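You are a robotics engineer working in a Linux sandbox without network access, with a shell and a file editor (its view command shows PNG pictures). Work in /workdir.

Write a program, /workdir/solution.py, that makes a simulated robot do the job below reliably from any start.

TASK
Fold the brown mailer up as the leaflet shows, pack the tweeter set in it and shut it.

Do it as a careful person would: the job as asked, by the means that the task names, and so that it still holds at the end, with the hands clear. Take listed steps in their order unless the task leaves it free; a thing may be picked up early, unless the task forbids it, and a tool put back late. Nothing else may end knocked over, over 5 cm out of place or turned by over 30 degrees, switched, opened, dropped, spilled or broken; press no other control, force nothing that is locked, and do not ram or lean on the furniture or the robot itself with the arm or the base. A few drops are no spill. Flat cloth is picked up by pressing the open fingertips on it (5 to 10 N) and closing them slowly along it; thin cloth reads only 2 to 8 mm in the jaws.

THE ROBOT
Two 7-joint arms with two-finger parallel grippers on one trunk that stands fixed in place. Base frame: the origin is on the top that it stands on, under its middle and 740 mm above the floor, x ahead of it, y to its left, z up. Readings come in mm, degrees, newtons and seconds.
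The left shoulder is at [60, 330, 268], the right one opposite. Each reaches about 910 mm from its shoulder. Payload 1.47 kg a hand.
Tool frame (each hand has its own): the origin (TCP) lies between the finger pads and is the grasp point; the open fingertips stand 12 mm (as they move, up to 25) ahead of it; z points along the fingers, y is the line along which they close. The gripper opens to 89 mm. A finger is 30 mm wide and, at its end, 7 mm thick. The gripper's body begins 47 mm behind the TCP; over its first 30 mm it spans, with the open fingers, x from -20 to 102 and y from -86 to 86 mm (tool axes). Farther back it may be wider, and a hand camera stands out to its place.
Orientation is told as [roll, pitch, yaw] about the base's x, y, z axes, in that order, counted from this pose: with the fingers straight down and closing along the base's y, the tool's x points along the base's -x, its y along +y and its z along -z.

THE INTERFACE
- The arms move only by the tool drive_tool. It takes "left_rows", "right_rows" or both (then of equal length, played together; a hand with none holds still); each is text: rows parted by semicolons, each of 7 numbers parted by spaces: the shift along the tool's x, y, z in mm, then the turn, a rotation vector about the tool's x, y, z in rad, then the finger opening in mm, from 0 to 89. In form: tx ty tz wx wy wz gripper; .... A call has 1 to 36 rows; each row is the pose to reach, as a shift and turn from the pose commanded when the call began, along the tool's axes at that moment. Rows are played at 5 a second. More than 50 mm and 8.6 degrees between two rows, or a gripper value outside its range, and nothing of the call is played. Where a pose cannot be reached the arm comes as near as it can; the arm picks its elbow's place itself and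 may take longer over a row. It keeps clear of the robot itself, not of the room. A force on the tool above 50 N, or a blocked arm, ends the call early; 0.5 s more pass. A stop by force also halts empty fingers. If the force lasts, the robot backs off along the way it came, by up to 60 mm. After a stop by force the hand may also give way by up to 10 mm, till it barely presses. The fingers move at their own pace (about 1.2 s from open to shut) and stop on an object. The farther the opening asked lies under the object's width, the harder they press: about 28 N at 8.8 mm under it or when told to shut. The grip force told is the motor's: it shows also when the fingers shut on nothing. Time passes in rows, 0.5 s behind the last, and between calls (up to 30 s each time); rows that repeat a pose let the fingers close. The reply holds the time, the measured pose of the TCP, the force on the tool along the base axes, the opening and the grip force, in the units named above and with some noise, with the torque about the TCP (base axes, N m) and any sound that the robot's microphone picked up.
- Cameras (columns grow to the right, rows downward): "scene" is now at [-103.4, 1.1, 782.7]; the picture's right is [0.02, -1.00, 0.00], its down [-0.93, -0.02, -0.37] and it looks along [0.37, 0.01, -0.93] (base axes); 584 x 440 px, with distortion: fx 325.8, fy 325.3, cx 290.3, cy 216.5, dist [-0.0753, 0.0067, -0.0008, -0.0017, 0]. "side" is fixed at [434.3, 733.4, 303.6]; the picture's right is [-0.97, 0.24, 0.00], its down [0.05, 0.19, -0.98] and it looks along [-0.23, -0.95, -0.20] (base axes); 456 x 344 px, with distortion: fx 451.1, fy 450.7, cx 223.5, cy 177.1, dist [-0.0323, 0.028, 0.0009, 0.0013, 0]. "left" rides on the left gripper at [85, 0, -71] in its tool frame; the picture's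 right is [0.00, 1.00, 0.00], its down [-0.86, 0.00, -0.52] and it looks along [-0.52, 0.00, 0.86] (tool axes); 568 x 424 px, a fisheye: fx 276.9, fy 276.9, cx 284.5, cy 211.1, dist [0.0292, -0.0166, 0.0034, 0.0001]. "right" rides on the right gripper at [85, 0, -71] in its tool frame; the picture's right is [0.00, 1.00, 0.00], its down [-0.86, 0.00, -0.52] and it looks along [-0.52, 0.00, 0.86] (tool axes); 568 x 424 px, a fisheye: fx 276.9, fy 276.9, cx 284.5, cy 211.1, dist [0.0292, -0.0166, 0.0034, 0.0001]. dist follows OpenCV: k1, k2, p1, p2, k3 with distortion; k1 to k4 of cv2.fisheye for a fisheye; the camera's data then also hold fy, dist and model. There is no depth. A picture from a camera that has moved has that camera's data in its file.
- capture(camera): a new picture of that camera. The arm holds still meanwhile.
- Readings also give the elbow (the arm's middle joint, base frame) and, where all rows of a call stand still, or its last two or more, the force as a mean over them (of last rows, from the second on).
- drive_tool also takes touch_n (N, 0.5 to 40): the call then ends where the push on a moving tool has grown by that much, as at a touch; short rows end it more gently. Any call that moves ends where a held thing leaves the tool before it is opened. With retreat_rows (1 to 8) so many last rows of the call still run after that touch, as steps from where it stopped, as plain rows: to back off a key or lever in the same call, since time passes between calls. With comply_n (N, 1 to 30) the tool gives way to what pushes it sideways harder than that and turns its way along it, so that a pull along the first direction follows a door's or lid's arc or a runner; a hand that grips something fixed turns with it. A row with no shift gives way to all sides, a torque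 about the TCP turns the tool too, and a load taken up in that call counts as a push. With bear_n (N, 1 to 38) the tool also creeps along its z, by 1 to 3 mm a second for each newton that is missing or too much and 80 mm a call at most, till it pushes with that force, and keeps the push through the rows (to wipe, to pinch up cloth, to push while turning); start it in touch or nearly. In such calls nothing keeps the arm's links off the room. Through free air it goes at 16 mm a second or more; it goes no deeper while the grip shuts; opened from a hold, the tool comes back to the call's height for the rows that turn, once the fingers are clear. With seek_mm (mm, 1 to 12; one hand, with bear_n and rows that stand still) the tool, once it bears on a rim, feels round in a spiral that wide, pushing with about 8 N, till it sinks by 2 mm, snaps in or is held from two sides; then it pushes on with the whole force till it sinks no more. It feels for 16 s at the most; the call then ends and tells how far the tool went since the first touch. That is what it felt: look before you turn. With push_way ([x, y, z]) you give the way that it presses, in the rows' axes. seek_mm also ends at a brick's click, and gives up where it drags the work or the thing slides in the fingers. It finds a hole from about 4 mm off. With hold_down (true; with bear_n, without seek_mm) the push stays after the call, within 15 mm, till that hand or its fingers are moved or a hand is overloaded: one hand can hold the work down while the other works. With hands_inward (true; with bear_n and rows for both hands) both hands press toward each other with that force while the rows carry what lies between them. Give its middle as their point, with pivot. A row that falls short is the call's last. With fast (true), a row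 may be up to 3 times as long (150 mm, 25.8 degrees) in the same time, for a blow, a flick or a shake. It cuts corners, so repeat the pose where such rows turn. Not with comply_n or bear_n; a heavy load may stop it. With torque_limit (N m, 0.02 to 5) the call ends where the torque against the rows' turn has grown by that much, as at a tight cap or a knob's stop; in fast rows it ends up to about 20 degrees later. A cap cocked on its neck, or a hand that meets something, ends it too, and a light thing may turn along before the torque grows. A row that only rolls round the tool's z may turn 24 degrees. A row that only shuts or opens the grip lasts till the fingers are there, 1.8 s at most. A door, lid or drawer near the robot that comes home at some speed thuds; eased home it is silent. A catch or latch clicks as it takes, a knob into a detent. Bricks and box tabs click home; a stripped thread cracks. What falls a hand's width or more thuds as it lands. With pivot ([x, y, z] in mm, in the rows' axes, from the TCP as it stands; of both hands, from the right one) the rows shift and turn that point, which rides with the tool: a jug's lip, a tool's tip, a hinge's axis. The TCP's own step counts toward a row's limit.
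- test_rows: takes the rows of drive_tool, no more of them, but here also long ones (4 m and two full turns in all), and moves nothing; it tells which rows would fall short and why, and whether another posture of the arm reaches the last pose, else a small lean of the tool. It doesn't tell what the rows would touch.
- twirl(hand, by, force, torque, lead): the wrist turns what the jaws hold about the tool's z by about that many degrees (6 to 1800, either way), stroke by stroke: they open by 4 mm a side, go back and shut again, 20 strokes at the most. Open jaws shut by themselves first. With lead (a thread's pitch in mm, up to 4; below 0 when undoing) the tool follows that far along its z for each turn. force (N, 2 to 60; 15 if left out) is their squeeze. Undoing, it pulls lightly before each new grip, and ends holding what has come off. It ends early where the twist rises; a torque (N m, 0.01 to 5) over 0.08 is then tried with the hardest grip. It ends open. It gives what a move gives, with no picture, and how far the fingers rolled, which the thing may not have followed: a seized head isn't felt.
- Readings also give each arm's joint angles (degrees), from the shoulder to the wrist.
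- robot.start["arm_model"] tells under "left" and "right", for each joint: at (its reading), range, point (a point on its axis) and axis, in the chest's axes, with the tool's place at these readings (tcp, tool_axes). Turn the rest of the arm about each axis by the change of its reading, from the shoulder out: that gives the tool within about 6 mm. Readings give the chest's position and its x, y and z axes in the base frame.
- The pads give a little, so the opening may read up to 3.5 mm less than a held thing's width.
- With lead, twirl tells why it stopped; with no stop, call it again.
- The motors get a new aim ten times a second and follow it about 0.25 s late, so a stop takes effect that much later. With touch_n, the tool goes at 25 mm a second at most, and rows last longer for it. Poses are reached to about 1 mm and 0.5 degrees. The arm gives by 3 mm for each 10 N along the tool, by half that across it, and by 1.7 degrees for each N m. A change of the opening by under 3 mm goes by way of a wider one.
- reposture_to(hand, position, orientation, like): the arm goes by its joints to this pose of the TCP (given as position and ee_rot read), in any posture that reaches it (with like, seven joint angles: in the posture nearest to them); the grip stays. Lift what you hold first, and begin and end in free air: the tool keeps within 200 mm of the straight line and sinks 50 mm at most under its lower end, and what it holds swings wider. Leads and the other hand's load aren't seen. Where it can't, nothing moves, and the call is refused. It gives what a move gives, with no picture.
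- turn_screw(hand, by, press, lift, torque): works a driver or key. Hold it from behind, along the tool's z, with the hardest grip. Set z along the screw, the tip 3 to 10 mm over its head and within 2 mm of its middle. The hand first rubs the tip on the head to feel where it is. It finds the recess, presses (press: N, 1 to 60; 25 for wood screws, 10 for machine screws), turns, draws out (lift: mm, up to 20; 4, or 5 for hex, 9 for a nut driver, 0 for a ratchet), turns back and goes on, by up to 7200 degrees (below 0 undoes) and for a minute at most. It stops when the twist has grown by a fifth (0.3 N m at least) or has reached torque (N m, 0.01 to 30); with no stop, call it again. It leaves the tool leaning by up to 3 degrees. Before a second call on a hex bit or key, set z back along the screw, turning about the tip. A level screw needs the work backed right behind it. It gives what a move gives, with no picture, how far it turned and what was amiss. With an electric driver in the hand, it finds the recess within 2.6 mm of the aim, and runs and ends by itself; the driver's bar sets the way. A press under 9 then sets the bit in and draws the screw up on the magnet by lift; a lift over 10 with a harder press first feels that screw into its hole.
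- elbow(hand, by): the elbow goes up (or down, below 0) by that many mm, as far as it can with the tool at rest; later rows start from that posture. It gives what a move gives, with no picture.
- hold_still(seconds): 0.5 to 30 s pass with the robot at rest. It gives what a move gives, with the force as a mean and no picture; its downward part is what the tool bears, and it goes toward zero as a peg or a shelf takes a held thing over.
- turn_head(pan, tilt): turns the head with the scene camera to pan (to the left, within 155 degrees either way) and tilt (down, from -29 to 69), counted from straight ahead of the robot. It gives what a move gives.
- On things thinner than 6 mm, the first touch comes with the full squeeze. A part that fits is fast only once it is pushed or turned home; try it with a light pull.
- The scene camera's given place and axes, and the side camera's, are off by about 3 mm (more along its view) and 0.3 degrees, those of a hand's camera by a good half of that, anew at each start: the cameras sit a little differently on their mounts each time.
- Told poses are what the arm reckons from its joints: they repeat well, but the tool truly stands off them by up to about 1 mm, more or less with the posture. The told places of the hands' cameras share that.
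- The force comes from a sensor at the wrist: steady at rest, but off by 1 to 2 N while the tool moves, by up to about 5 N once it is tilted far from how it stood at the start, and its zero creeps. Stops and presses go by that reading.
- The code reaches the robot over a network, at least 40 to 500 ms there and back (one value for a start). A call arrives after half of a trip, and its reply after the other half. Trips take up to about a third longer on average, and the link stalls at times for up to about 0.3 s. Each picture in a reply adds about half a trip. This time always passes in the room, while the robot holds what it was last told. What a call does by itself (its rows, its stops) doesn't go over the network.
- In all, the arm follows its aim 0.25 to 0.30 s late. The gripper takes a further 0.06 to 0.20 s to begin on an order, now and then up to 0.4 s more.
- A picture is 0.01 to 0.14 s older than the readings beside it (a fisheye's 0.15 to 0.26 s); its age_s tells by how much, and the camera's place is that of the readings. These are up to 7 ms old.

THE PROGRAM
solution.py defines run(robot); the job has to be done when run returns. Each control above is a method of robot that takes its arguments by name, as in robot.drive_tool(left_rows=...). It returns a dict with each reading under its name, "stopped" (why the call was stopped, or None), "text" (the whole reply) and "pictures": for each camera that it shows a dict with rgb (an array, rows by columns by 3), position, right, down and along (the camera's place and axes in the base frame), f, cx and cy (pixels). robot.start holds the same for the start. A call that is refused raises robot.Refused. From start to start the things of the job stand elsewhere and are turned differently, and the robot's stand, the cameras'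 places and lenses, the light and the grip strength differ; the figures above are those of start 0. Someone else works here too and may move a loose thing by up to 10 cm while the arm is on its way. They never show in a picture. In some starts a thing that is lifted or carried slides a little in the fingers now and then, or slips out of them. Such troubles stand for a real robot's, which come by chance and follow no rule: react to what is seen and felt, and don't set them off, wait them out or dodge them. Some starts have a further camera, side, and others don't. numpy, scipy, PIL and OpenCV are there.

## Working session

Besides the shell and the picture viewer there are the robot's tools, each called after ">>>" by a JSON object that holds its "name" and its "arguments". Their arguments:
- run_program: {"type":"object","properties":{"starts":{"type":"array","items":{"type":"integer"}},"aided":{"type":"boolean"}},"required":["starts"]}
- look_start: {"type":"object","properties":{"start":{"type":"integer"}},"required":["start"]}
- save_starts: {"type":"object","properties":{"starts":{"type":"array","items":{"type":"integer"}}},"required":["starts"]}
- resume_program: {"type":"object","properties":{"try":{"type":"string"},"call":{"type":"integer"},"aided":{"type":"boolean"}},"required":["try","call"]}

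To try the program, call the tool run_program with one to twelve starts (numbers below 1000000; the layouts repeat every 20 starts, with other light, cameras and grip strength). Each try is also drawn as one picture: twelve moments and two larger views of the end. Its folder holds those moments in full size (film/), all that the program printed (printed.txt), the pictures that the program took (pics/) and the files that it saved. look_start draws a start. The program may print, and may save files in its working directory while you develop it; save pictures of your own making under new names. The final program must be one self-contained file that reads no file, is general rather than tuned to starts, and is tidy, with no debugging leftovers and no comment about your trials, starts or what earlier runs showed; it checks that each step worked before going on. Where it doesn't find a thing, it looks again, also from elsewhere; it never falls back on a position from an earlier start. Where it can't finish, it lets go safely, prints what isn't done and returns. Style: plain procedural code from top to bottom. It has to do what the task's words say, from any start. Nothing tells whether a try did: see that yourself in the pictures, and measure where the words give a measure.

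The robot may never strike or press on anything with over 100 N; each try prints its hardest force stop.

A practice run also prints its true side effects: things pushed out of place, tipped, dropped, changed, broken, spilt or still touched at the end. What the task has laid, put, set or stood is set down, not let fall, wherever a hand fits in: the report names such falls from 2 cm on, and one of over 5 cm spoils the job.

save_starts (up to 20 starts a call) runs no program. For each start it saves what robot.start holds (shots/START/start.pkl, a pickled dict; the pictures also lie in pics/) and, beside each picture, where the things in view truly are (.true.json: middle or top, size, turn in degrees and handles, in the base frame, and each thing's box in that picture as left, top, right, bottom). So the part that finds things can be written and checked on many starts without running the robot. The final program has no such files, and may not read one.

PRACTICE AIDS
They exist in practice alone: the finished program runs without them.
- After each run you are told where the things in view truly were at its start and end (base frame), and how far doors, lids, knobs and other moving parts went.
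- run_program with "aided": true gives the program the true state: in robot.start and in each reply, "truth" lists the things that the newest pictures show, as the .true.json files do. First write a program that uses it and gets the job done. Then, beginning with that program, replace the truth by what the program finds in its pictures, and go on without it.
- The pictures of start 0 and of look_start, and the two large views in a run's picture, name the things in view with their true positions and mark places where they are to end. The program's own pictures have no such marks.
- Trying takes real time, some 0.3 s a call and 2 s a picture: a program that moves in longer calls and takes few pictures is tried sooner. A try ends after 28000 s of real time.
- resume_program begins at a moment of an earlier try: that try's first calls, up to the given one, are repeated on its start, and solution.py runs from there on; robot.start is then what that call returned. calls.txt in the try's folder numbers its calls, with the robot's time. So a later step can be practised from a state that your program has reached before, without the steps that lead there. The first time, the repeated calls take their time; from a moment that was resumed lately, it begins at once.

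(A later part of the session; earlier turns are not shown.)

```bash
cd /workdir; cat dev/p3.py dev/p9.py; cat dev/mk dev/tr dev/rs; cat dev/assist.py
```

```text
# ---------------------------------------------------------------- setting the things out

def lookout(hand):
    """The pose from which a hand's camera sees its own half of the table."""
    return np.array([300.0, 240 * SIDE[hand], 300]), upright((1, 0), (12, 0)), 89


def survey():
    """Find the blank and the tweeter set, and map the table; further views follow where one is missing."""
    for hand in freest_first():
        reposture(hand, lookout(hand))
    drive({hand: [lookout(hand)] * 2 for hand in HANDS})
    views = [capture(hand) for hand in HANDS]
    withdraw()
    for y, camera in ((0, None), (130, (0.5, -1)), (300, (-0.6, 1))):
        for hand in HANDS if camera else ():
            travel(hand, (np.array([320.0, y * SIDE[hand], 300]), upright((camera[0], camera[1] * SIDE[hand])), 89))
        views += [capture(hand) for hand in HANDS]
        ROOM["tweeter"] = find_tweeter(views)
        if ROOM["tweeter"] is not None and find_blank(views) > 0.5:
            note_table(views)
            withdraw()
            return
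    raise Unfinished("finding the mailer and the tweeter set")


def elbow_room(hand, pose, frames, balls):
    """How much room a hand has, in a pose that rides in each of many frames; below 0 it doesn't fit."""
    position, tool, _ = pose
    centres = position + np.vstack([balls[:, :3], [0, 0, -247], [100, 0, -247]]) @ tool.T
    x, y = in_frames(centres, frames)
    wrist, camera = x[..., -2] + 1j * y[..., -2], x[..., -1] + 1j * y[..., -1]
    out = wrist - complex(60, 330 * SIDE[hand])
    room = np.minimum(np.abs(out) - 215, 160 - np.abs(np.angle((camera - wrist) / out, deg=True)))
    for post_x, post_y, radius, height in POSTS:
        low = np.flatnonzero(centres[:-2, 2] - balls[:, 3] < height)
        gaps = np.hypot(x[..., low] - post_x, y[..., low] - post_y) - balls[low, 3]
        room = np.minimum(room, gaps.min(-1, initial=999) - radius - 8)
    return room


def tweeter_grasp(hand, start, routes):
    """The most comfortable hold that takes the tweeter set from start along one of the routes: (point, tool, route)."""
    options = []
    for route, camera, lean, offset in itertools.product(routes, (1, -1), (0, 12, -12, 24, -24, 34, -34), (0, 20, -20)):
        point, tool = np.array([offset, 0, 9 + 15 * abs(sin(lean))]), upright((camera, 0), (lean, 0))
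        room = elbow_room(hand, at(point, tool, 57, frame=(0, 0, 0)), np.array([start, *route]), OPEN_HAND).min()
        options.append((min(room, 10) * 3 - abs(lean) / 3 - abs(offset) / 2 - abs(wrap(route[-1][2] - start[2])) / 60,
                        point, tool, route))
    return max(options, key=lambda option: option[0])[1:]


def holding_pose(point, tool, frame, height, opening=35):
    return at(point + height * UP, tool, 57, frame=frame)[:2] + (opening,)


def spot_tweeter(hand, height=30):
    """Look for the tweeter set under a hand."""
    last = ROOM["tweeter"]
    seen = find_tweeter([capture(hand)], last[:2], 130, height)
    if seen is None:
        raise Mishap("the tweeter set is out of sight")
    seen[2] = last[2] + wrap(2 * (seen[2] - last[2])) / 2
    ROOM["tweeter"] = seen
    return np.linalg.norm(seen - last)


def take_tweeter(hand, routes):
    """Grip the tweeter set after a last look from just above it, and lift it a little. Gives (point, tool, route)."""
    for _ in range(4):
        point, tool, route = tweeter_grasp(hand, ROOM["tweeter"], routes)
        hover = holding_pose(point, tool, ROOM["tweeter"], 75, 82)
        travel(hand, hover, TRAVEL_Z if np.linalg.norm(hover[0] - aim(hand)[0]) > 130 else hover[0][2])
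        if spot_tweeter(hand) < 10:
            break
    if go(hand, *[holding_pose(point, tool, ROOM["tweeter"], height, 82) for height in (55, 0)], mm=5, touch_n=6):
        raise Mishap("the fingers came down on the tweeter set")
    grip(hand, 35)
    shift(hand, 10 * UP, mm=5, loaded=True)
    if not carrying(hand):
        raise Mishap("the fingers missed the tweeter set")
    return point, tool, route


def set_down(hand, point, tool, frame, opening):
    """Lower the held tweeter set till it stands, and let go. Tells whether it got down."""
    ROOM["tweeter"] = np.array(frame)
    floor = holding_pose(point, tool, frame, -4)
    go(hand, floor, mm=4, touch_n=4, loaded=True)
    if aim(hand)[0][2] > floor[0][2] + 24:
        return False
    grip(hand, opening)
    shift(hand, 75 * UP, mm=20)
    return True


def parking_place(hand):
    """A place for the tweeter set on a hand's side, clear of the work and of other things."""
    outline = np.array(list(itertools.product(range(-50, 51, 25), (-25, 0, 25))))
    places = np.array([(x, y * SIDE[hand], 0.0) for y in (345, 375, 405) for x in (240, 225, 210)])
    x, y = in_frames(outline, places)
    beside_tweeter = np.hypot(x - ROOM["tweeter"][0], y - ROOM["tweeter"][1]) < 110
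    return places[np.argmax((map_at("table", x, y) | beside_tweeter & (x < ROOM["far edge"])).mean(1))]


def park_tweeter():
    """Move the tweeter set out of the way, just above the table."""
    hand = ROOM["packer"]
    spot = parking_place(hand)
    point, tool, (goal,) = take_tweeter(hand, [[spot], [spot + [0, 0, 180]]])
    go(hand, *flight(hand, aim(hand), holding_pose(point, tool, goal, 10)), mm=20, deg=6, loaded=True)
    set_down(hand, point, tool, goal, 85)
    spot_tweeter(hand)


def tweeter_parked():
    x, y, yaw = ROOM["tweeter"]
    return y * SIDE[ROOM["packer"]] - 68 * abs(sin(yaw)) > 322 and 190 < x < 270


def check_tweeter():
    """Find the tweeter set again, near its last place or else anywhere."""
    withdraw()
    views = []
    for _ in range(2):
        views += [capture(hand) for hand in HANDS]
        for centre, size in ((ROOM["tweeter"][:2], 130), ((160, 0), 460)):
            seen = find_tweeter(views, centre, size)
            if seen is not None:
                ROOM["tweeter"] = seen
                withdraw()
                return
        for hand in HANDS:
            travel(hand, lookout(hand))
    raise Unfinished("finding the tweeter set again")


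def drag_pose(hand, point, height=0):
    """The shut fingers leaning forward, with their lowest corner on a point (x + iy) of the table."""
    tool = upright((0.5, 0.87 * SIDE[hand]), (22, 0))
    return at([point.real, point.imag, height], tool, 0, [*-np.sign(tool[2, :2]) * [15, 7], 0], (0, 0, 0))


def drag_paths(points, frames):
    """The ways of fingers that set out from points (x + iy) and drag the blank through frames, and whether
    they stay on it. It follows them for about half of their way, as it slips under them and on the table alike."""
    def on_blank(point, frame):
        local = (point - complex(*frame[:2])) / np.exp(1j * np.radians(frame[2]))
        x, y = np.abs(local.real), local.imag
        return (x < 74) & (np.abs(y - 78) < 172) | (x < 132) & (np.abs(y) < 78) | (x < 190) & (np.abs(y) < 36)

    path, stays = [points], on_blank(points, frames[0])
    for a, b in zip(frames, frames[1:]):
        ridden = complex(*b[:2]) + (path[-1] - complex(*a[:2])) * np.exp(1j * np.radians(b[2] - a[2]))
        path.append(path[-1] + (ridden - path[-1]) / 0.55)
        for share in (0.75, 1.2):
            stays &= on_blank(path[-1], frames[0] + (b - frames[0]) * share)
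    return np.array(path), stays


def plan_drag():
    """The fingers' ways for the drag that takes the blank nearest to its station without sweeping into things.
    It takes two hands to turn the blank; where only one reaches it, that one pulls it straight."""
    grid = table_grid(10)
    crowded = cv2.dilate(ROOM["taken"].astype(np.uint8), np.ones((15, 15))) > 0
    x, y, _ = np.moveaxis(grid, -1, 0)
    for hand in HANDS:
        before_mast = x > np.clip(110 - 0.45 * y * SIDE[hand], 60, None)
        ROOM[hand] = (elbow_room(hand, drag_pose(hand, 0j), grid, SHUT_HAND) > 15) & before_mast & ~crowded \
            & (x < ROOM["far edge"] - 15)
    start, outline = place(), np.vstack([points[::3] for points, _ in RIMS.values()])
    ends = np.array([start + (FLAT_STATION - start) * [u, u, v] + [dx, dy, 0] for u in (1, 0.6, 0.3, 0)
                     for v in (1, 0.75, 0.5, 0.35, 0.2, 0) for dx in (0, 40, -40) for dy in (0, 50, -50)])
    frames = start + (ends - start)[:, None] * np.linspace(0, 1.15, 8)[:, None]
    x, y = in_frames(outline, frames)
    swept = (map_at("taken", x, y) | (np.hypot(x - ROOM["tweeter"][0], y - ROOM["tweeter"][1]) < 45)).sum(2)
    overhang = in_frames(np.array([[0, 55]]), ends)[0][:, 0] - max(ROOM["far edge"] - 70, FLAT_STATION[0] + 1)
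    cost = np.linalg.norm((ends - FLAT_STATION) * [1, 1, 3], axis=1) + 15 * (swept.max(1) - swept[:, 0])
    cost += 5 * overhang.clip(0) + 1.5 * (140 - ends[:, 0]).clip(0)
    points = (grid[::2, ::2, 0] + 1j * grid[::2, ::2, 1])[(ROOM["left"] | ROOM["right"])[::2, ::2]]
    points = points[np.abs(points[:, None] - ROOM["awkward"]).min(1, initial=999) > 50]
    straight_pulls = []
    for end in ends[np.argsort(cost)]:
        if np.linalg.norm((end - start) * [1, 1, 3]) < 10:
            continue
        paths, stays = drag_paths(points, np.linspace(start, end, 29))
        left, right = (paths[:, stays & map_at(hand, paths.real, paths.imag).all(0)] for hand in HANDS)
        apart = left[::7, :, None] - right[::7, None]
        room = np.minimum(apart.imag.min(0) - 85, np.abs(apart).min(0) - 175)
        if room.size and room.max() > 0:
            a, b = np.unravel_index((np.minimum(room, 50) - np.abs(apart[0]) / 100).argmax(), room.shape)
            return {"left": left[:, a], "right": right[:, b]}
        if end[2] == start[2]:
            straight_pulls += [{hand: ways[:, np.abs(ways[14] - complex(*(start + end)[:2] / 2)).argmin()]}
                               for hand, ways in zip(HANDS, (left, right)) if ways.size]
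    if not straight_pulls:
        raise Unfinished("reaching the blank")
    return straight_pulls[0]


def slide_blank():
    """Press on the flat blank and drag it toward its station, as far as the arms keep clear of the robot."""
    paths, rows = plan_drag(), {}
    ROOM["awkward"] += [path[0] for path in paths.values()]
    for hand, path in paths.items():
        travel(hand, drag_pose(hand, path[0], 14), 190)
        go(hand, drag_pose(hand, path[0], -2), mm=2, touch_n=2)
        position, tool, _ = aim(hand)
        rows[hand] = [(position + [way.real, way.imag, 0], tool, 0) for way in np.pad(path - path[0], (5, 1), "edge")]
    trial = BOT["robot"].test_rows(**{hand + "_rows": rows_text(hand, rows[hand]) for hand in rows})
    count = min([36] + [int(row) - 3 for row in re.findall(r"fall short: row (\d+)", trial["text"])])
    if count > 10:
        BOT["reading"] = BOT["robot"].drive_tool(
            **{hand + "_rows": rows_text(hand, rows[hand][:count]) for hand in rows}, bear_n=9)
        del ROOM["awkward"][-len(paths):]
    for hand in paths:
        set_aim(hand, *measured(hand))
    drive({hand: [moved(aim(hand), 25 * UP)] for hand in paths}, mm=8)
    check_blank()


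def check_blank():
    withdraw()
    views = [capture(hand) for hand in HANDS]
    if find_blank(views) < 0.5:
        survey()
    note_table(views)
    return views


def size_up_table():
    """Note how near things stand ahead, and how far from the robot the box can be worked on."""
    x, y, _ = np.moveaxis(table_grid(10), -1, 0)
    ROOM["ahead"] = x[ROOM["taken"] & (x > 300) & (np.abs(y) < 200)].min(initial=999)
    ROOM["work x"] = np.clip(min(ROOM["far edge"] - 60, ROOM["ahead"] - 190), 230, 270)


def calibrate():
    """Work out how the hand cameras sit on their mounts, from views of the flat blank from several sides."""
    for _ in range(3):
        views = check_blank()
        for hand in HANDS:
            for x, y, camera in ((275, 30 * SIDE[hand] - 40, (1, 0)), (215, 40 * SIDE[hand] - 40, (-1, 0))):
                travel(hand, (np.array([x, y, 280.0]), upright(camera), 89))
                views.append(capture(hand))
            rest(hand)
        start = {**MODEL, **{key: 0.0 for key in MODEL if key[0] == "mount"}}
        spread = {key: 2.5 if key[2] < 3 else 0.25 for key in MODEL if key[0] == "mount"}
        if refine(views, {**spread, "x": 10, "y": 10, "yaw": 4}, start) > 0.8:
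            return
        MODEL.update(start)


# ---------------------------------------------------------------- the job

def step(what, action, done, outcome=None, check=look, tries=3):
    """Do a step till a look at its result shows it done. outcome: the angles that it should leave the hinges at."""
    for _ in range(tries):
        if done():
            return
        try:
            action()
            if outcome:
                look(outcome)
        except (Mishap, BOT["robot"].Refused) as trouble:
            print("%s: %s; trying again" % (what, trouble))
            for _ in range(3):
                with contextlib.suppress(Mishap, BOT["robot"].Refused):
                    withdraw()
                    check(*(outcome, -40) if outcome else ())
                    break
    if not done():
        raise Unfinished(what)


def begin(robot):
    BOT.update(robot=robot, reading=robot.start, holder=None)
    BOT["aim"] = {hand: (*measured(hand), min(89, max(0, width(hand)))) for hand in HANDS}
    MODEL.update({key: 0.0 for key in PLACE + HINGES})
    MODEL.update({("mount", hand, index): 0.0 for hand in HANDS for index in range(6)})
    ROOM.update({name: np.zeros(table_grid(10).shape[:2], bool) for name in ("table", "free", "seen")},
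                awkward=[], fixed=[])


def set_out():
    survey()
    ROOM["packer"] = "left" if ROOM["tweeter"][1] > MODEL["y"] else "right"
    step("moving the tweeter set aside", park_tweeter, tweeter_parked, check=check_tweeter, tries=4)
    check_blank()
    step("bringing the blank within reach", slide_blank, lambda: stands_at(FLAT_STATION), check=check_blank, tries=12)
    calibrate()
    size_up_table()


def fold_up(last):
    """The leaflet's steps in their order. last is the side that is rolled last."""
    step("folding the front wall up", fold_front, lambda: MODEL["front"] > 78,
         {"front": 87, ("front ear", 1): -28, ("front ear", -1): -28})
    step("raising the tuck flap", raise_flap, lambda: MODEL["flap"] > 45, {"flap": 61})
    step("raising the back wall", raise_back, lambda: MODEL["back"] > 45, {"back": 58, "lid": 4, "flap": 2})
    step("setting the back wall upright", lambda: press_back(last), lambda: MODEL["back"] > 80,
         {"back": 88, "lid": 3, "flap": 5, ("back ear", 1): -14, ("back ear", -1): -14})
    for s, (ear, end) in itertools.product((last, -last), (("back ear", 1), ("front ear", -1))):
        step("folding a %s in" % ear, lambda: fold_ear(s, end), lambda: MODEL[ear, s] > 65, {(ear, s): 85})
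    for s in (-last, last):
        rolled_up = {("outer", s): 89.5, ("top", s): 80.5, ("inner", s): 98.5, ("back ear", s): 90, ("front ear", s): 90}
        step("rolling a side wall", lambda: roll_side(s), lambda: ROOM.get(("latched", s)) and MODEL["outer", s] > 68,
             rolled_up)
        MODEL.update(rolled_up)
        ROOM["fixed"] += rolled_up
    for s in (last, -last):
        step("folding a wing in", lambda: fold_wing(s), lambda: MODEL["wing", s] > 80, {("wing", s): 95})
    step("folding the tuck flap", lambda: fold_tuck(-last), lambda: MODEL["flap"] > 35, {"flap": 59, "lid": -22, "back": 83})


def run(robot):
    begin(robot)
    try:
        set_out()
        side = -SIDE[ROOM["packer"]]
        fold_up(side)
        step("packing the tweeter set", lambda: pack_tweeter(side), tweeter_packed, check=check_tweeter, tries=4)
        step("shutting the lid", lambda: shut_lid(side), lambda: MODEL["back"] + MODEL["lid"] > 172,
             {"lid": 93, "back": 87, "flap": 86})
        print("The tweeter set is packed and the mailer is shut.")
    except (Unfinished, Mishap, robot.Refused) as trouble:
        print("Not done: %s, and what follows it." % trouble)
        with contextlib.suppress(Mishap, robot.Refused):
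            withdraw()
#!/bin/sh
cd /workdir; cat dev/p[0-9].py > dev/main.py; cat dev/main.py dev/shim.py $1 > solution.py; python3 -m py_compile solution.py
#!/bin/sh
# dev/tr RUN FROM TO [width]
awk -v a=$2 -v b=$3 '{n=substr($1,2)+0} n>=a&&n<=b' /workdir/runs/$1/trace.txt | cut -c1-${4:-230}
#!/usr/bin/env python3
# dev/rs RUN STEP [extra.py]: build a solution.py that goes on from that step; prints the call number
import sys,pickle,base64,zlib,os
raw=open('/workdir/runs/%s/state_%02d.pkl'%(sys.argv[1],int(sys.argv[2])),'rb').read()
x='import base64,zlib\n_RESUME=pickle.loads(zlib.decompress(base64.b64decode(%r)))\n'%base64.b64encode(zlib.compress(raw))
x+=''.join(open(f).read() for f in sys.argv[3:])
open('/workdir/dev/xr.py','w').write(x); os.system('/workdir/dev/mk dev/xr.py'); print('call',pickle.loads(raw)['n'])
_ASSIST = True
```

```bash
cd /workdir; cat dev/p2.py; ls -d tries/062* 2>/dev/null || ls -d */062* 062* 2>/dev/null
```

```text
# ---------------------------------------------------------------- seeing

def project(view, points, model=MODEL):
    """Pixels of base frame points in a hand's fisheye picture."""
    mount = np.array([model["mount", view["hand"], index] for index in range(6)])
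    turn = cv2.Rodrigues(np.radians(mount[3:]))[0] @ np.array([view["right"], view["down"], view["along"]])
    x, y, z = np.moveaxis((points - np.asarray(view["position"])) @ turn.T + mount[:3], -1, 0)
    radius = np.hypot(x, y) + 1e-9
    angle = np.minimum(np.arctan2(radius, z), 1.6)
    scale = angle * np.polyval([*view["dist"][3::-1], 1], angle ** 2) / radius
    return np.stack([x * scale * view["f"] + view["cx"], y * scale * view["fy"] + view["cy"]], -1)


def sample(image, pixels):
    pixels = pixels.astype(np.float32)
    return cv2.remap(image, pixels[..., 0], pixels[..., 1], cv2.INTER_LINEAR)


def read_view(picture, hand, other_pose):
    """Sort a picture's pixels into card, table and other background; the hands count as none of them."""
    rgb = cv2.GaussianBlur(picture["rgb"].astype(np.float32), (0, 0), 0.8)
    rows, columns = rgb.shape[:2]
    gripper_white = rgb[-14:, 2 * columns // 5:3 * columns // 5].mean((0, 1))
    rgb *= gripper_white.mean() / gripper_white
    total = rgb.sum(2)
    view = dict(picture, hand=hand, red=rgb[..., 0].copy(), brown=(rgb[..., 0] - rgb[..., 2]) / (total + 30))
    unhidden = np.ones((rows, columns), np.uint8)
    unhidden[-55:] = 0
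    for x, y, z, radius in np.vstack([SHUT_HAND[2:], [[0, 0, -100, 55], [0, 0, -260, 60]]]):
        centre = other_pose[0] + other_pose[1] @ [x, y, z]
        distance = np.linalg.norm(centre - view["position"])
        cv2.circle(unhidden, [int(v) for v in project(view, centre)], int(1.2 * view["f"] * radius / distance), 0, -1)
    card = view["brown"] > 0.06
    table = (rgb[..., 1] - rgb[..., 0]) / (total + 30) > 0.04
    light = (total > 0.9 * np.median(total[table | card])) & (unhidden > 0) & ~card
    view["table"] = (table & (total > 0.6 * np.median(total[table]))).astype(np.float32)
    view["known"] = (unhidden & (total > 15)).astype(np.float32)
    view["behind"] = (table | light).astype(np.float32)
    view["vote"] = card - view["behind"]
    return view


def capture(hand):
    return read_view(BOT["robot"].capture(camera=hand)["pictures"][hand], hand, measured(OTHER[hand]))


def rim(model):
    """Points on the panels' rims on both faces of the card, and points a little further along the rims."""
    frames = panel_frames(model)
    points = np.concatenate([np.array([points + 1.5 * UP, points - 1.5 * UP, points + 1.5 * UP + ways])
                             @ frames[name][0].T + frames[name][1] for name, (points, ways) in RIMS.items()], axis=1)
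    return points @ rot("z", model["yaw"]).T + [model["x"], model["y"], 0]


def silhouette(view, pixels):
    mask = np.zeros(view["vote"].shape, np.uint8)
    for face in np.round(pixels[:2] * 16).astype(np.int32):
        for outline in np.split(face, RIM_ENDS):
            cv2.fillPoly(mask, [outline], 1, shift=4)
    return mask


def overlap(views, model):
    points = rim(model)[:2]
    return sum(view["vote"][silhouette(view, project(view, points, model)) > 0].sum() for view in views)


def search(views, spread):
    """Move the model step by step to where its silhouette covers the most card and the least background."""
    start = dict(MODEL)

    def merit(model):
        return overlap(views, model) - 40 * sum(((model[key] - start[key]) / size) ** 2 for key, size in spread.items())

    best = merit(MODEL)
    for share in (1, 0.5, 1, 0.25, 0.5, 0.12):
        for key, size in spread.items():
            for step in (size * share, -size * share):
                while abs(step) > 0.7 and (trial := merit({**MODEL, key: MODEL[key] + step})) > best:
                    MODEL[key] += step
                    best = trial
    return best


def edge_marks(view, reach):
    """For the rim points on the silhouette: (face, index, outward normal, the card's edge nearby), and their count."""
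    pixels = project(view, rim(MODEL))
    mask = cv2.morphologyEx(silhouette(view, pixels), cv2.MORPH_CLOSE, np.ones((3, 3))).astype(np.float32)
    normal = (pixels[2] - pixels[0])[:, ::-1] * [1, -1]
    normal /= np.linalg.norm(normal, axis=1, keepdims=True) + 1e-9

    def across(image, origin, distances):
        return sample(image, origin[:, None] + normal[:, None] * np.asarray(distances)[:, None])

    sides = across(mask, (pixels[0] + pixels[1]) / 2, [-3, 3])
    normal[sides[:, 1] > sides[:, 0]] *= -1
    face = (((pixels[1] - pixels[0]) * normal).sum(1) > 0).astype(int)
    index = np.arange(len(face))
    origin = pixels[face, index]
    inside, near, far = across(mask, origin, [-2, 1.8, 4.5]).T
    in_sight = np.abs(across(view["vote"], origin, [-3, 3])).min(1) > 0.5
    outermost = (inside > 0.5) & (near < 0.5) & (far < 0.5) & in_sight
    offsets = np.arange(-reach, reach + 0.1, 0.25)
    drop = across(view["brown"], origin, offsets - 1) - across(view["brown"], origin, offsets + 1)
    drop *= (across(view["vote"], origin, offsets - 2) > 0.5) & (across(view["behind"], origin, offsets + 2) > 0.5)
    offset = offsets[np.argmax(drop * (1 - 0.2 * np.abs(offsets) / reach), axis=1)]
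    found = outermost & (drop.max(1) > 0.03)
    return (face[found], index[found], normal[found], (origin + normal * offset[:, None])[found]), outermost.sum()


def refine(views, spread, start):
    """Fit the model to the card's edges. Tells the share of the silhouette in sight that then lies on an edge."""
    keys, sizes = list(spread), np.array(list(spread.values()), float)
    for reach in (7, 5, 3, 3):
        marks, counts = zip(*(edge_marks(view, reach) for view in views))

        def misses(model):
            points = rim(model)
            return np.concatenate([((project(view, points[face, index], model) - edge) * normal).sum(1)
                                   for view, (face, index, normal, edge) in zip(views, marks)])

        miss = misses(MODEL)
        slopes = np.column_stack([(misses({**MODEL, key: MODEL[key] + 0.05}) - miss) / 0.05 for key in keys])
        astray = np.array([MODEL[key] - start[key] for key in keys])
        step = np.zeros(len(keys))
        for _ in range(5):
            weighted = slopes.T / (1 + ((miss + slopes @ step) / (reach / 4)) ** 2)
            step = -np.linalg.solve(weighted @ slopes + np.diag(4 / sizes ** 2), weighted @ miss + 4 * astray / sizes ** 2)
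        for key, change in zip(keys, step):
            MODEL[key] += change
    return (np.abs(miss + slopes @ step) < 1.5).sum() / max(sum(counts), 60)


def table_grid(step, height=0):
    """Points above the table, with x along the columns and y along the rows."""
    return np.stack(np.meshgrid(np.arange(-200, 600, step), np.arange(-560, 560, step), [height]), -1)[:, :, 0]


def find_blank(views):
    """Search the whole table for the flat blank."""
    grid = table_grid(5)
    votes = np.pad(sum(sample(view["vote"], project(view, grid)) for view in views).clip(-1, 1), 56)
    best = (-np.inf,)
    for yaw in range(-180, 180, 4):
        shape = np.zeros((113, 113), np.float32)
        for *_, outline in PANELS.values():
            cv2.fillPoly(shape, [np.round(outline @ rot("z", yaw)[:2, :2].T / 5 + 56).astype(np.int32)], 1)
        _, score, _, (column, row) = cv2.minMaxLoc(cv2.matchTemplate(votes, shape, cv2.TM_CCORR))
        best = max(best, (score, *grid[row, column, :2], yaw))
    MODEL.update(zip(PLACE, map(float, best[1:])))
    return refine(views, {"x": 10, "y": 10, "yaw": 4}, dict(MODEL))


def fit(views, outcome, trust):
    """Bring the model up to date. outcome gives the angles meant for the hinges that were worked, and trust
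    tips the scales for or against it where the pictures show little of them."""
    before = dict(MODEL)
    loose = {"x": 8, "y": 8, "yaw": 3, **dict.fromkeys(outcome, 12)}
    options = []
    for share in (1, 0.6, 0.25, 0) if outcome else (0,):
        start = {**before, **{name: before[name] + (angle - before[name]) * share for name, angle in outcome.items()}}
        MODEL.update(start)
        options.append((search(views, loose) + trust * share, start, dict(MODEL)))
    _, start, best = max(options, key=lambda option: option[0])
    MODEL.update(best)
    spread = {**{name: 4 for name in HINGES if abs(MODEL[name]) > 1 and name not in ROOM["fixed"]}, **loose}
    if refine(views, spread, start) > 0.6:
        return True
    MODEL.update(start)
    spread = {**{key: 3 * size for key, size in spread.items()}, "x": 40, "y": 40, "yaw": 12}
    search(views, spread)
    return refine(views, spread, start) > 0.45


def look(outcome=None, trust=40):
    """Look at the mailer from the hands' rests; a hand that holds it stays where it is."""
    if holder := BOT["holder"]:
        hand = OTHER[holder]
        rest(hand)
        before = dict(MODEL)
        if fit([capture(hand)], outcome or {}, trust):
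            return
        MODEL.update(before)
    withdraw()
    fit([capture(hand) for hand in HANDS], outcome or {}, trust)
    if holder:
        raise Mishap("the mailer couldn't be made out beside the hand that held it")


def note_table(views):
    """Map what stands on the table, apart from the robot's own posts."""
    grid = table_grid(10)
    for view in views:
        pixels = project(view, grid)
        ROOM["table"] |= sample(view["table"], pixels) > 0.5
        ROOM["seen"] |= sample(view["known"], pixels) > 0.5
    under_blank = np.zeros(grid.shape[:2], np.uint8)
    for outline in np.split(rim(MODEL)[0, :, :2] - grid[0, 0, :2], RIM_ENDS):
        cv2.fillPoly(under_blank, [np.round(outline / 10).astype(np.int32)], 1)
    ROOM["free"] |= ROOM["table"] | (cv2.dilate(under_blank, np.ones((3, 3))) > 0)
    table = grid[cv2.erode(ROOM["table"].astype(np.uint8), np.ones((3, 3))) > 0]
    ROOM["far edge"] = table[:, 0].max() + 10
    taken = (grid >= table.min(0)).all(2) & (grid <= table.max(0)).all(2) & ROOM["seen"] & ~ROOM["free"]
    for x, y, radius, _ in POSTS:
        taken &= np.hypot(grid[..., 0] - x, grid[..., 1] - y) > radius + 25
    ROOM["taken"] = cv2.morphologyEx(taken.astype(np.uint8), cv2.MORPH_OPEN, np.ones((3, 3))) > 0


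def map_at(name, x, y):
    rows, columns = ROOM[name].shape
    return ROOM[name][np.clip(np.round(y / 10 + 56).astype(int), 0, rows - 1),
                      np.clip(np.round(x / 10 + 20).astype(int), 0, columns - 1)]


def match_tweeter(views, centre, size, step, yaws, height):
    """The best match of the tweeter set's face (white, with two black discs) as (score, x, y, yaw)."""
    x, y = np.meshgrid(np.arange(-72, 72.1, step), np.arange(-33, 33.1, step))
    face = np.where((np.abs(x) < 67.5) & (np.abs(y) < 28.5), 1, 0.35) * (np.hypot(np.abs(x) - 33, y) > 24.5)
    best = (-1.0, 0, 0, 0)
    for yaw in yaws:
        ticks = np.arange(-size - 72, size + 72, step)
        grid = np.stack(np.meshgrid(ticks, ticks, [height]), -1)[:, :, 0] @ rot("z", yaw).T + [*centre, 0]
        for view in views:
            scores = cv2.matchTemplate(np.sqrt(sample(view["red"], project(view, grid)) + 5),
                                       face.astype(np.float32), cv2.TM_CCOEFF_NORMED)
            _, score, _, (column, row) = cv2.minMaxLoc(scores)
            spot = grid[row, column] + rot("z", yaw) @ [72, 33, 0]
            best = max(best, (score, spot[0], spot[1], yaw))
    return best


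def find_tweeter(views, centre=(160, 0), size=460, height=30):
    """The tweeter set's place (x, y, yaw) within size of a centre, or None."""
    _, x, y, yaw = match_tweeter(views, centre, size, 3, range(-90, 90, 8), height)
    score, x, y, yaw = match_tweeter(views, (x, y), 10, 1, range(yaw - 7, yaw + 8), height)
    return np.array([x, y, yaw]) if score > 0.65 else None


runs/062_start10
runs/062_start15
runs/062_start16
runs/062_start19
```

```bash
cd /workdir; cat dev/shim.py; grep -n "STEP\|PRINT\|ASSIST" runs/062_start10/log.txt | cut -c1-200; grep -n "limit" runs/062_start10/trace.txt | cut -c1-330
```

```text
# ======== development shim ========
import pickle, time, traceback
np.set_printoptions(suppress=True, precision=1, linewidth=200)
_LOG = open("log.txt", "w"); _TR = open("trace.txt", "w")
_T = {}; _N = [0]; _VIEWS = {}
_NAMES = {"front": "front wall", "back": "back wall", "lid": "lid", "flap": "tuck flap"}
_SHORT = {"front": "FW", "back": "BW", "lid": "LID", "flap": "TF"}
for _s, _w in ((1, "right"), (-1, "left")):
    for _k, _n, _a in (("front ear", "front ear", "fe"), ("back ear", "back ear", "be"), ("outer", "outer wall", "o"), ("top", "wall top", "t"), ("inner", "inner wall", "i"), ("wing", "lid wing", "w")):
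        _NAMES[_k, _s] = _w + " " + _n; _SHORT[_k, _s] = _w[0] + _a
def _log(*a):
    _LOG.write("#%d %.0f " % (_N[0], BOT.get("reading", {}).get("t", 0)) + " ".join(str(x) for x in a) + "\n"); _LOG.flush()
def _truth():
    m = _T.get("brown mailer"); o = {}
    if m: o.update(x=m["centre"][0], y=m["centre"][1], yaw=m["yaw"], tilt=m["tilt"])
    for k, n in _NAMES.items():
        if "brown mailer " + n in _T: o[k] = _T["brown mailer " + n]["now"]
    return o
_last = {}
def _changes():
    t = _truth(); o = ""
    if "x" in t:
        m = (t["x"], t["y"], t["yaw"], t["tilt"])
        if _last.get("M") != m: o += " M=%g,%g,%g" % m[:3] + (" tilt%g" % m[3] if m[3] else ""); _last["M"] = m
    w = _T.get("tweeter set")
    if w:
        m = (*w["centre"], w["yaw"], w["tilt"])
        if _last.get("W") != m: o += " TW=%g,%g,%g,%g tilt%g" % m; _last["W"] = m
    for k in _NAMES:
        if k in t and abs(t[k] - _last.get(k, 0)) >= 1.5: o += " %s=%.0f" % (_SHORT[k], t[k]); _last[k] = t[k]
    return o
class _Proxy:
    def __init__(self, robot):
        self._r = robot; self.start = robot.start; self.Refused = robot.Refused; self._note(robot.start)
    def _note(self, r):
        for t in r.get("truth") or []: _T[t["name"]] = t
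    def __getattr__(self, name):
        f = getattr(self._r, name)
        def call(**kw):
            try: r = f(**kw)
            except self.Refused as e:
                _TR.write("#%d REFUSED %s %s\n" % (_N[0], name, str(e)[:150])); raise
            _N[0] += 1; self._note(r)
            import sys
            fr = sys._getframe(1); who = []
            while fr and len(who) < 2:
                n = fr.f_code.co_name
                if n not in ("drive", "go", "shift", "grip", "wrapped", "<listcomp>", "<lambda>", "step", "run", "_run", "wait"): who.append(n)
                fr = fr.f_back
            o = "#%d %s %s" % (_N[0], r.get("t", ""), "<".join(who))
            if name == "test_rows": o += " " + r["text"][:300].replace("\n", " | ")
            if "left_position" in r and "yaw" in MODEL:
                old = BOT["reading"]; BOT["reading"] = r
                for h in HANDS:
                    if h + "_rows" in kw or kw.get("hand") == h or (name == "hold_still" and measured(h)[0][2] < 250):
                        o += " %s%s F%s g%.0f" % (h[0].upper(), fingertips(h), force(h), width(h))
                        if r["stopped"] and "as much as" not in r["stopped"] or name == "reposture_to" or who[0] in ("come_in", "swing"): o += " q" + str(np.round(r[h + "_joint angles"]).astype(int))
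                        if h == "right" and r["right_elbow"][1] < -490: o += " ELBOW%.0f" % r["right_elbow"][1]
                BOT["reading"] = old
                o += "".join(" !" + l[:150] for l in r["text"].split("\n") if l.startswith("heard") or "out of reach" in l)
                if r["stopped"]: o += " TOUCH" if "as much as was asked" in r["stopped"] else " STOP " + r["stopped"][:95]
            _TR.write(" ".join((o + " |" + _changes()).split()).replace("[ ", "[") + "\n"); _TR.flush()
            return r
        return call
def _versus():
    t = _truth(); o = "model %s" % place()
    if "x" in t: o += " err %s" % np.array([MODEL["x"] - t["x"], MODEL["y"] - t["y"], wrap(MODEL["yaw"] - t["yaw"])])
    return o + "".join(" %s=%.0f/%s" % (_SHORT[k], MODEL[k], "%.0f" % t[k] if k in t else "?") for k in _NAMES if abs(MODEL[k]) > 2.5 and abs(MODEL[k] - t.get(k, 999)) > 2.5 or abs(MODEL[k] - t.get(k, MODEL[k])) > 4)
def _wrap(name, after):
    f = globals()[name]
    def wrapped(*a, **kw):
        before = dict(MODEL); t0 = time.process_time(); r = f(*a, **kw); after(r, a, kw, before, time.process_time() - t0); return r
    globals()[name] = wrapped
def _save_view(r, a, kw, before, dt):
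    r["id"] = _N[0]
    with open("view_%04d.pkl" % _N[0], "wb") as f:
        pickle.dump(dict(picture={k: v for k, v in r.items() if k not in ("red", "brown", "table", "known", "behind", "vote")}, hand=a[0], other=measured(OTHER[a[0]]), model=before, truth=_truth(), tweeter=_T.get("tweeter set")), f)
_Q = []
_wrap("capture", _save_view)
_wrap("refine", lambda r, a, kw, b, dt: _Q.append(round(float(r), 2)))
def _seen(tag):
    def after(r, a, kw, b, dt):
        _log(tag, "q", _Q[:], "%.1fs" % dt, _versus()); _Q.clear()
    return after
_wrap("find_blank", _seen("blank"))
_ASSIST = False
def _looked(r, a, kw, b, dt):
    with open("fit_%04d.pkl" % _N[0], "wb") as f: pickle.dump(dict(ids=[v["id"] for v in a[0]], outcome=a[1], before=b, after=dict(MODEL), truth=_truth()), f)
    _seen("fit" + "".join(v["hand"][0].upper() for v in a[0]))(r, a, kw, b, dt)
    t = _truth()
    if _ASSIST and "x" in t:
        if np.hypot(MODEL["x"] - t["x"], MODEL["y"] - t["y"]) > 4 or any(abs(MODEL[k] - t[k]) > 10 for k in _NAMES if k in t):
            _log("ASSIST"); MODEL.update({k: v for k, v in t.items() if k != "tilt"})
_wrap("fit", _looked)
_wrap("calibrate", lambda *x: (_seen("calib")(*x), _log(np.array([[MODEL["mount", h, i] * (1 if i < 3 else 10) for i in range(6)] for h in HANDS]).ravel())))
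_wrap("size_up_table", lambda r, *x: _log("work x", ROOM["work x"], "ahead", ROOM["ahead"], "far edge", ROOM["far edge"]))
_S = []
_wrap("match_tweeter", lambda r, a, kw, b, dt: _S.append(round(float(r[0]), 2)))
def _tw(r, a, kw, b, dt):
    w = _T.get("tweeter set")
    _log("tweeter", _S[:], "%.1fs" % dt, r, "" if r is None or not w else "err %s" % np.array([r[0] - w["centre"][0], r[1] - w["centre"][1], wrap(2 * (r[2] - w["yaw"])) / 2])); _S.clear()
_wrap("find_tweeter", _tw)
_wrap("plan_drag", lambda r, a, kw, b, dt: _log("drag", *[h[0] + str(np.round(r[h][[0, -1]])) for h in r], "to", _E[-1], "%.1fs" % dt))
_E = []
_wrap("drag_paths", lambda r, a, kw, b, dt: _E.append(a[1][-1]))
_wrap("tweeter_grasp", lambda r, a, kw, b, dt: _log("grasp", r[0], r[1][:, 2], "cam", r[1][:, 0], r[2]))
_print = print
def print(*a):
    _print(*a); _log("PRINT", *a)
_RESUME = None; _STEP = [0]
def _skipping(): return _RESUME is not None and _STEP[0] < _RESUME["step"]
def _restore():
    MODEL.update(_RESUME["MODEL"]); ROOM.update(_RESUME["ROOM"]); BOT.update(aim=dict(_RESUME["aim"]), holder=_RESUME["holder"]); _N[0] = _RESUME["n"]
def _skippable(name):
    f = globals()[name]
    def wrapped(*a, **kw):
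        if _skipping(): _restore()
        else: return f(*a, **kw)
    globals()[name] = wrapped
for _n in ("survey", "check_blank", "calibrate", "size_up_table"): _skippable(_n)
_step = step
def step(what, *a, **kw):
    _STEP[0] += 1
    if _skipping(): return _restore()
    with open("state_%02d.pkl" % _STEP[0], "wb") as f: pickle.dump(dict(step=_STEP[0], n=_N[0], MODEL=MODEL, ROOM=ROOM, aim=BOT["aim"], holder=BOT["holder"]), f)
    _log("== STEP", _STEP[0], what); _TR.write("#%d == STEP %d %s\n" % (_N[0], _STEP[0], what))
    return _step(what, *a, **kw)
_run = run
def run(robot):
    try: _run(_Proxy(robot)); _log("end")
    except Exception: _log(traceback.format_exc()[-900:]); _print(traceback.format_exc()[-300:])
3:#11 19 == STEP 1 moving the tweeter set aside
8:#30 54 == STEP 2 bringing the blank within reach
21:#127 258 == STEP 3 folding the front wall up
24:#165 340 == STEP 4 raising the tuck flap
27:#206 407 == STEP 5 raising the back wall
30:#234 470 == STEP 6 setting the back wall upright
33:#273 563 == STEP 7 folding a back ear in
36:#300 626 ASSIST
37:#300 626 == STEP 8 folding a front ear in
39:#312 663 == STEP 9 folding a back ear in
42:#359 766 == STEP 10 folding a front ear in
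44:#371 803 == STEP 11 rolling a side wall
47:#418 907 == STEP 12 rolling a side wall
50:#483 1051 PRINT rolling a side wall: stopped in row 6 (right hand): the force on the tool passed its limit at 50 N (the readings are from after the stop); trying again
52:#495 1073 ASSIST
55:#520 1131 ASSIST
57:#540 1179 PRINT Not done: rolling a side wall, and what follows it.
495:#483 1051.2 roll_side<fold_up L[-89.8 -11.5 17.5] F[-2.4 -1.4 4.7] g22 q[22 0 34 154 1 26 -124] STOP stopped in row 6 (right hand): the force on the tool passed its limit at 50 N (the readings are | M=270,-50,-90 lt=92 li=70
```

```bash
cd /workdir; grep -n "STEP\|PRINT\|ASSIST" runs/062_start15/log.txt | cut -c1-200; grep -n "limit" runs/062_start15/trace.txt | cut -c1-330
```

```text
3:#11 20 == STEP 1 moving the tweeter set aside
8:#28 57 == STEP 2 bringing the blank within reach
31:#206 448 == STEP 3 folding the front wall up
34:#245 536 == STEP 4 raising the tuck flap
37:#293 630 == STEP 5 raising the back wall
40:#322 701 == STEP 6 setting the back wall upright
43:#367 810 == STEP 7 folding a back ear in
46:#409 911 == STEP 8 folding a front ear in
48:#421 951 == STEP 9 folding a back ear in
51:#467 1064 == STEP 10 folding a front ear in
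53:#479 1104 == STEP 11 rolling a side wall
55:#513 1192 PRINT rolling a side wall: stopped in row 6 (right hand): the force on the tool passed its limit at 50 N (the readings are from after the stop); trying again
57:#527 1218 ASSIST
60:#554 1283 ASSIST
62:#575 1335 ASSIST
63:#575 1335 PRINT Not done: rolling a side wall, and what follows it.
50:#48 103.5 slide_blank<set_out L[-52.2 156.4 6.9] F[-0.6 -0.3 1.9] g0 q[0 15 38 139 6 46 95] R[64.4 31.6 6.3] F[-0.5 -1.3 2.5] g0 q[-48 -18 107 148 48 52 80] STOP stopped in row 13 (left hand): the force on the tool passed its limit at 50 N (the readings are | M=150,8,-81
68:#66 139.1 slide_blank<set_out L[-63. 134.5 7. ] F[0.1 0.4 1.1] g0 q[0 11 40 144 10 45 94] R[61. 0.2 6.8] F[0.4 -0.5 2.2] g0 q[13 1 46 154 29 40 96] STOP stopped in row 13 (right hand): the force on the tool passed its limit at 50 N (the readings ar | M=157,-17,-73
88:#86 178.0 slide_blank<set_out L[-39.3 143.1 7. ] F[-0.3 -0. 1.3] g0 q[2 16 39 139 6 46 99] R[121. 7.8 6.5] F[1.6 0.6 3.6] g0 q[0 -6 45 160 28 45 82] STOP stopped in row 17 (right hand): the force on the tool passed its limit at 50 N (the readings ar | M=169,-62,-57
524:#513 1191.5 roll_side<fold_up L[-91.7 -11. 17.2] F[-3.6 0.7 3.3] g22 q[23 -1 33 155 2 25 -125] STOP stopped in row 6 (right hand): the force on the tool passed its limit at 50 N (the readings are | M=269,-45,-89 lt=96 li=64
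526:#515 1194.8 release<withdraw L[-86. -9.1 89.2] F[1.6 0.5 1.9] g22 q[26 -15 30 152 12 40 -132] STOP stopped in row 3 (right hand): the force on the tool passed its limit at 50 N (the readings are | M=268,-44,-89 lo=51 lt=56 li=32
563:#552 1277.8 fly<travel L[-94.3 -9.5 107.1] F[0.4 2.1 4.2] g32 q[74 -18 -19 152 -8 44 -116] STOP stopped in row 3 (right hand): the force on the tool passed its limit at 50 N (the readings are | M=265,-37,-87 BW=86 LID=-1 ro=5 li=62
```

```bash
cd /workdir; dev/tr 062_start10 440 500 260; sed -n 33,36p runs/062_start10/log.txt | cut -c1-250
```

```text
#440 955.4 lift_elbow<fly R[58.6 -11.5 58.9] F[0.1 -0. 0.7] g32 |
#441 956.6 lift_elbow<fly R[58.5 -11.5 59.1] F[0.1 -0. 0.6] g32 |
#442 959.3 come_in<hold_down R[57.4 -10.7 14.2] F[-0.3 0.1 0.9] g32 q[0 -16 54 166 54 24 94] |
#443 961.2 hold_down<hold_base R[57.2 -10.7 5.7] F[0.1 -0.1 1.3] g32 TOUCH |
#444 962.9 bear<hold_down R[57.3 -10.4 5.3] F[-0.1 -2.6 9.9] g32 |
#445 964.6 bear<hold_down R[57. -10.4 5.3] F[3.3 -1.7 19.5] g33 |
#446 966.3 bear<hold_down R[57. -10.2 5.1] F[1.3 -3.6 27.7] g34 |
#447 968.0 bear<hold_down R[57.2 -10.7 4.9] F[-1.1 -1.8 28.3] g34 |
#448 969.7 bear<hold_down R[57.1 -10.9 4.9] F[0.2 -0.8 25.8] g34 |
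#449 capture<look |
#450 974.8 reposture<travel L[-341.8 31.6 267.7] F[-0.4 0. 0.2] g89 q[-7 -49 11 147 9 82 -124] |
#451 977.3 fly<travel L[-200.1 -35.9 251.3] F[-0.7 0. 0.4] g0 |
#452 980.2 fly<travel L[-60.8 -102.7 35.8] F[-0.8 -0.4 0.3] g0 |
#453 982.3 right_walls<roll_side L[-61.3 -94.4 36.4] F[-0.6 -0.2 0.6] g0 | FW=91
#454 985.8 right_walls<roll_side L[-60.9 109.4 160.5] F[-1.6 -0.1 0.6] g0 |
#455 988.3 right_walls<roll_side L[-61.2 108.9 160. ] F[-1.3 -0.3 0.8] g0 |
#456 990.2 right_walls<roll_side L[-160.9 15.2 214.9] F[-1.6 -0.1 0.9] g0 |
#457 992.8 fly<travel L[-342.7 31.6 255.8] F[-0.9 -0.1 0.1] g0 |
#458 998.1 reposture<travel L[-341.2 31.7 256. ] F[-0.6 -0.1 -0.2] g0 q[-29 -55 25 146 20 86 76] |
#459 999.5 fly<travel L[-342.2 32.8 260.8] F[-0.7 0.2 0.1] g68 |
#460 capture<look |
#461 1003.7 reposture<travel L[-340.5 32.4 267.9] F[-0.5 0. 0. ] g89 q[-10 -50 13 147 10 82 -70] |
#462 1006.8 fly<travel L[-231.8 0.1 26.7] F[-0.1 -0.3 0.3] g0 |
#463 1008.3 come_in<touch_table L[-232.1 0. 7. ] F[-0.5 -0.2 0.2] g0 q[0 -12 37 165 21 33 -73] |
#464 1010.8 touch_table<lift_side L[-232.3 0.6 0.9] F[-0.6 -0.3 0.7] g0 TOUCH |
#465 1011.7 touch_table<lift_side L[-232.2 0.5 0.9] F[-0.4 -0.3 0.4] g0 |
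#466 1014.9 press_edge<lift_side L[-222.2 0.4 1. ] F[-0.8 -0.4 0.2] g0 TOUCH |
#467 1016.0 press_edge<lift_side L[-222.1 -0.1 0.9] F[-11. 2.1 2. ] g0 |
#468 1017.3 lift<lift_side L[-221. -0.7 10.1] F[-10.7 1.8 0.9] g0 | lo=2 lt=3 li=3
#469 1018.6 lift<lift_side L[-218.7 -0.8 20.9] F[-8.8 0.2 1.8] g0 | lt=9 li=9
#470 1019.9 lift<lift_side L[-213.8 -0.6 32.3] F[-7.4 -0.5 2.1] g0 | lt=15 li=15
#471 1021.4 lift<lift_side L[-207.7 -0.8 44.4] F[-5.1 -1.3 1.7] g0 | lo=7 lt=21
#472 1022.5 lift_side<roll_side L[-231.7 0.7 1.3] F[-0.2 -0.4 0.3] g0 | lo=0 lt=5 li=-0
#473 1025.8 press_edge<lift_side L[-221.4 0.1 1.3] F[-0.8 -0.3 0.3] g0 TOUCH |
#474 1026.9 press_edge<lift_side L[-221.4 0.2 1.1] F[-3.8 -0.4 0.6] g0 |
#475 1028.2 lift<lift_side L[-220. -0.2 12.3] F[-5.5 0.7 0.6] g0 | lt=10 li=4
#476 1029.7 lift<lift_side L[-214.7 -0. 27.4] F[-5.8 0.2 1.9] g0 | lo=3 lt=17 li=10
#477 1031.6 lift<lift_side L[-204.7 -0.2 48.3] F[-2.7 -0.2 0.2] g0 | lo=12 lt=22 li=13
#478 1033.9 lift<lift_side L[-184.1 0.4 71.5] F[-2.1 -1.1 0.7] g0 | lo=24 lt=31
#479 1036.4 lift<lift_side L[-154.8 -0.2 89.3] F[-1.5 -0.4 1. ] g0 | lo=43 lt=34 li=11
#480 1040.9 lift_side<roll_side L[-68.7 -11.4 60.2] F[-1.6 1. 2.3] g0 | ri=99 lfe=90 lo=90 lt=74
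#481 1044.3 lift_side<roll_side L[-94. -11.6 54.9] F[-1.2 -1.2 3.5] g38 | lo=81 lt=83 li=8
#482 1049.4 roll_side<fold_up L[-89. -11.7 9.5] F[0.8 0.1 1.9] g34 | lo=89 lt=98 li=61
#483 1051.2 roll_side<fold_up L[-89.8 -11.5 17.5] F[-2.4 -1.4 4.7] g22 q[22 0 34 154 1 26 -124] STOP stopped in row 6 (right hand): the force on the tool passed its limit at 50 N (the readings are | M=270,-50,-90 lt=92 li=70
#484 1052.5 release<withdraw L[-89.4 -11.7 41.8] F[-0.5 0. -1.2] g26 | M=270,-48,-90 tilt3 lo=87 lt=85 li=58
#485 1054.6 release<withdraw L[-89.2 -12.2 246.6] F[-0.3 0.4 -0.4] g25 | M=270,-48,-90 lfe=88 li=35
#486 1056.5 fly<travel L[-215.7 10.7 250.4] F[-0.6 0.4 -0.1] g25 | lo=50
#487 1058.5 fly<travel L[-340. 33.2 255.2] F[-0.5 0.2 -0.1] g25 |
#488 1063.3 reposture<travel L[-340.1 33.4 255. ] F[-0.4 0.1 0.2] g25 q[-29 -55 25 146 21 86 76] |
#489 1064.8 fly<travel L[-340.7 32.4 267.8] F[-0.5 -0.1 0. ] g89 |
#490 1066.7 release<withdraw R[48.8 -5.3 28.3] F[-0.3 0.1 0. ] g32 | M=272,-49,-89
#491 1068.0 release<withdraw R[53.7 -4.8 53.5] F[-0.1 0.3 0. ] g32 |
#492 1070.1 release<withdraw R[54.1 -6.6 256.4] F[-0.3 0.3 0.2] g32 |
#493 1072.6 fly<travel R[239.7 29.3 267.8] F[-0.6 0.5 0.1] g89 | lt=55
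#494 capture<look |
#495 capture<look |
#496 1077.2 fly<travel R[58.9 -10.7 58.3] F[-0.1 0.2 0.4] g32 |
#497 1079.7 come_in<hold_down R[57.9 -10.5 14.6] F[-0.5 0.5 0.3] g32 q[1 -15 53 166 52 23 94] |
#498 1081.7 hold_down<hold_base R[58.1 -10.8 5.8] F[-0.1 0.7 1.3] g32 TOUCH |
#499 1083.4 bear<hold_down R[58. -10.5 5.3] F[1.3 -2.3 10.7] g32 |
#500 1085.1 bear<hold_down R[57.9 -10.1 5.4] F[0.4 -2.4 19.1] g33 |
#273 563 == STEP 7 folding a back ear in
#284 583 fitL q [0.95] 0.1s model [269.6 -49.5 -90.1] err [-1.4  1.5 -0.1]
#300 626 fitL q [0.97] 0.2s model [270.8 -49.4 -89.9] err [-0.2  1.6  0.1] lbe=12/90
#300 626 ASSIST
```

```bash
cd /workdir; dev/tr 062_start10 405 419 260; echo; dev/tr 062_start19 440 500 220 | grep -A14 "lift_side<roll_side" | tail -22
```

```text
#405 879.5 lift_side<roll_side R[93.8 -12.3 55.2] F[0.2 -0.7 2.5] g39 | rfe=88 ro=82 rt=81 ri=9
#406 884.6 roll_side<fold_up R[89. -12.2 10. ] F[-0.8 0.3 1.8] g34 | rbe=89 ro=89 rt=98 ri=60
#407 887.8 roll_side<fold_up R[97.7 -12.4 25.1] F[-2.4 0.5 -1.1] g11 q[24 -4 32 156 5 27 -129] STOP stopped in row 11 (right hand): the held thing left the tool; the commanded pose is now the mea | M=269,45,-90 rt=70 ri=109
#408 888.9 roll_side<fold_up R[98.4 -12.2 25.2] F[-7.4 -1.4 -1.8] g12 | M=270,45,-90
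#409 890.3 roll_side<fold_up R[97.8 -12.3 25.2] F[1.8 -0.4 0.3] g10 | M=269,44,-90 rfe=90 rt=71
#410 891.6 roll_side<fold_up R[97.3 -12.2 25.2] F[6.6 -4.8 13.9] g10 | M=270,45,-90 ro=90
#411 892.9 roll_side<fold_up R[97.3 -11.9 23.7] F[10.1 -6.7 22.6] g10 !heard: click, click | rt=80 ri=100
#412 894.9 roll_side<fold_up R[97.4 -11.9 23.9] F[-0.4 0.1 0.5] g30 |
#413 896.2 roll_side<fold_up R[96.9 -12. 76.4] F[-0. 0.1 0.2] g30 |
#414 898.9 fly<travel R[217. 9.5 251.6] F[-0. 0.1 0. ] g30 |
#415 900.8 fly<travel R[336.3 30.2 256. ] F[0.1 -0.1 0.3] g30 |
#416 905.7 reposture<travel R[336.8 30.2 254.7] F[0. -0.1 0.4] g30 q[-28 -55 25 146 20 86 76] |
#417 907.2 fly<travel R[337. 30.5 268.9] F[0.4 0. 0. ] g89 |
#418 capture<look |
#418 == STEP 12 rolling a side wall
#419 909.9 release<withdraw L[-58.8 -12.1 8.2] F[-1.3 -0. 0.5] g31 q[0 -13 55 166 53 21 95] STOP stopped in row 6 (left hand): the held thing left the tool; the commanded pose is now the measu |

#489 1105.2 lift_side<roll_side L[-231.1 0.3 1.3] F[0.5 -0.5 0.1] g0 | lo=-0 lt=4 li=-0
#490 1108.3 press_edge<lift_side L[-222.3 0.2 1.2] F[-0.1 -0.3 0. ] g0 TOUCH |
#491 1109.5 press_edge<lift_side L[-222.2 0.2 1.1] F[-2.4 0.1 0.2] g0 |
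#492 1110.7 press_edge<lift_side L[-222.2 0.2 1.1] F[-2.4 0.2 0.2] g0 |
#493 1111.9 press_edge<lift_side L[-222.2 0.2 1.1] F[-2.3 -0. 0.1] g0 |
#494 1113.1 press_edge<lift_side L[-222.2 0.2 0.9] F[-4.7 0.2 0.9] g0 |
#495 1114.5 lift<lift_side L[-220.6 -0.1 11.8] F[-6.1 0.6 0.5] g0 | M=231,-49,-90 lt=10 li=5
#496 1116.2 lift<lift_side L[-215.6 -0.2 27.2] F[-4.7 -0.3 1.3] g0 | lo=2 lt=16 li=11
#497 1118.1 lift<lift_side L[-205.9 -0.3 47.8] F[-2.9 -1. 1. ] g0 | lo=11 lt=21 li=14
#498 1120.5 lift<lift_side L[-185.4 0.3 72. ] F[-1.9 -0.8 0.7] g0 | lo=24 lt=30
#499 1123.1 lift<lift_side L[-156.4 -0. 90.7] F[-0.5 -0.5 0.1] g0 | lo=44 lt=31 li=10
#500 1127.7 lift_side<roll_side L[-68.3 -11.3 60.9] F[0.6 1.4 2.7] g0 | lfe=90 lbe=90 lo=90 lt=72
```

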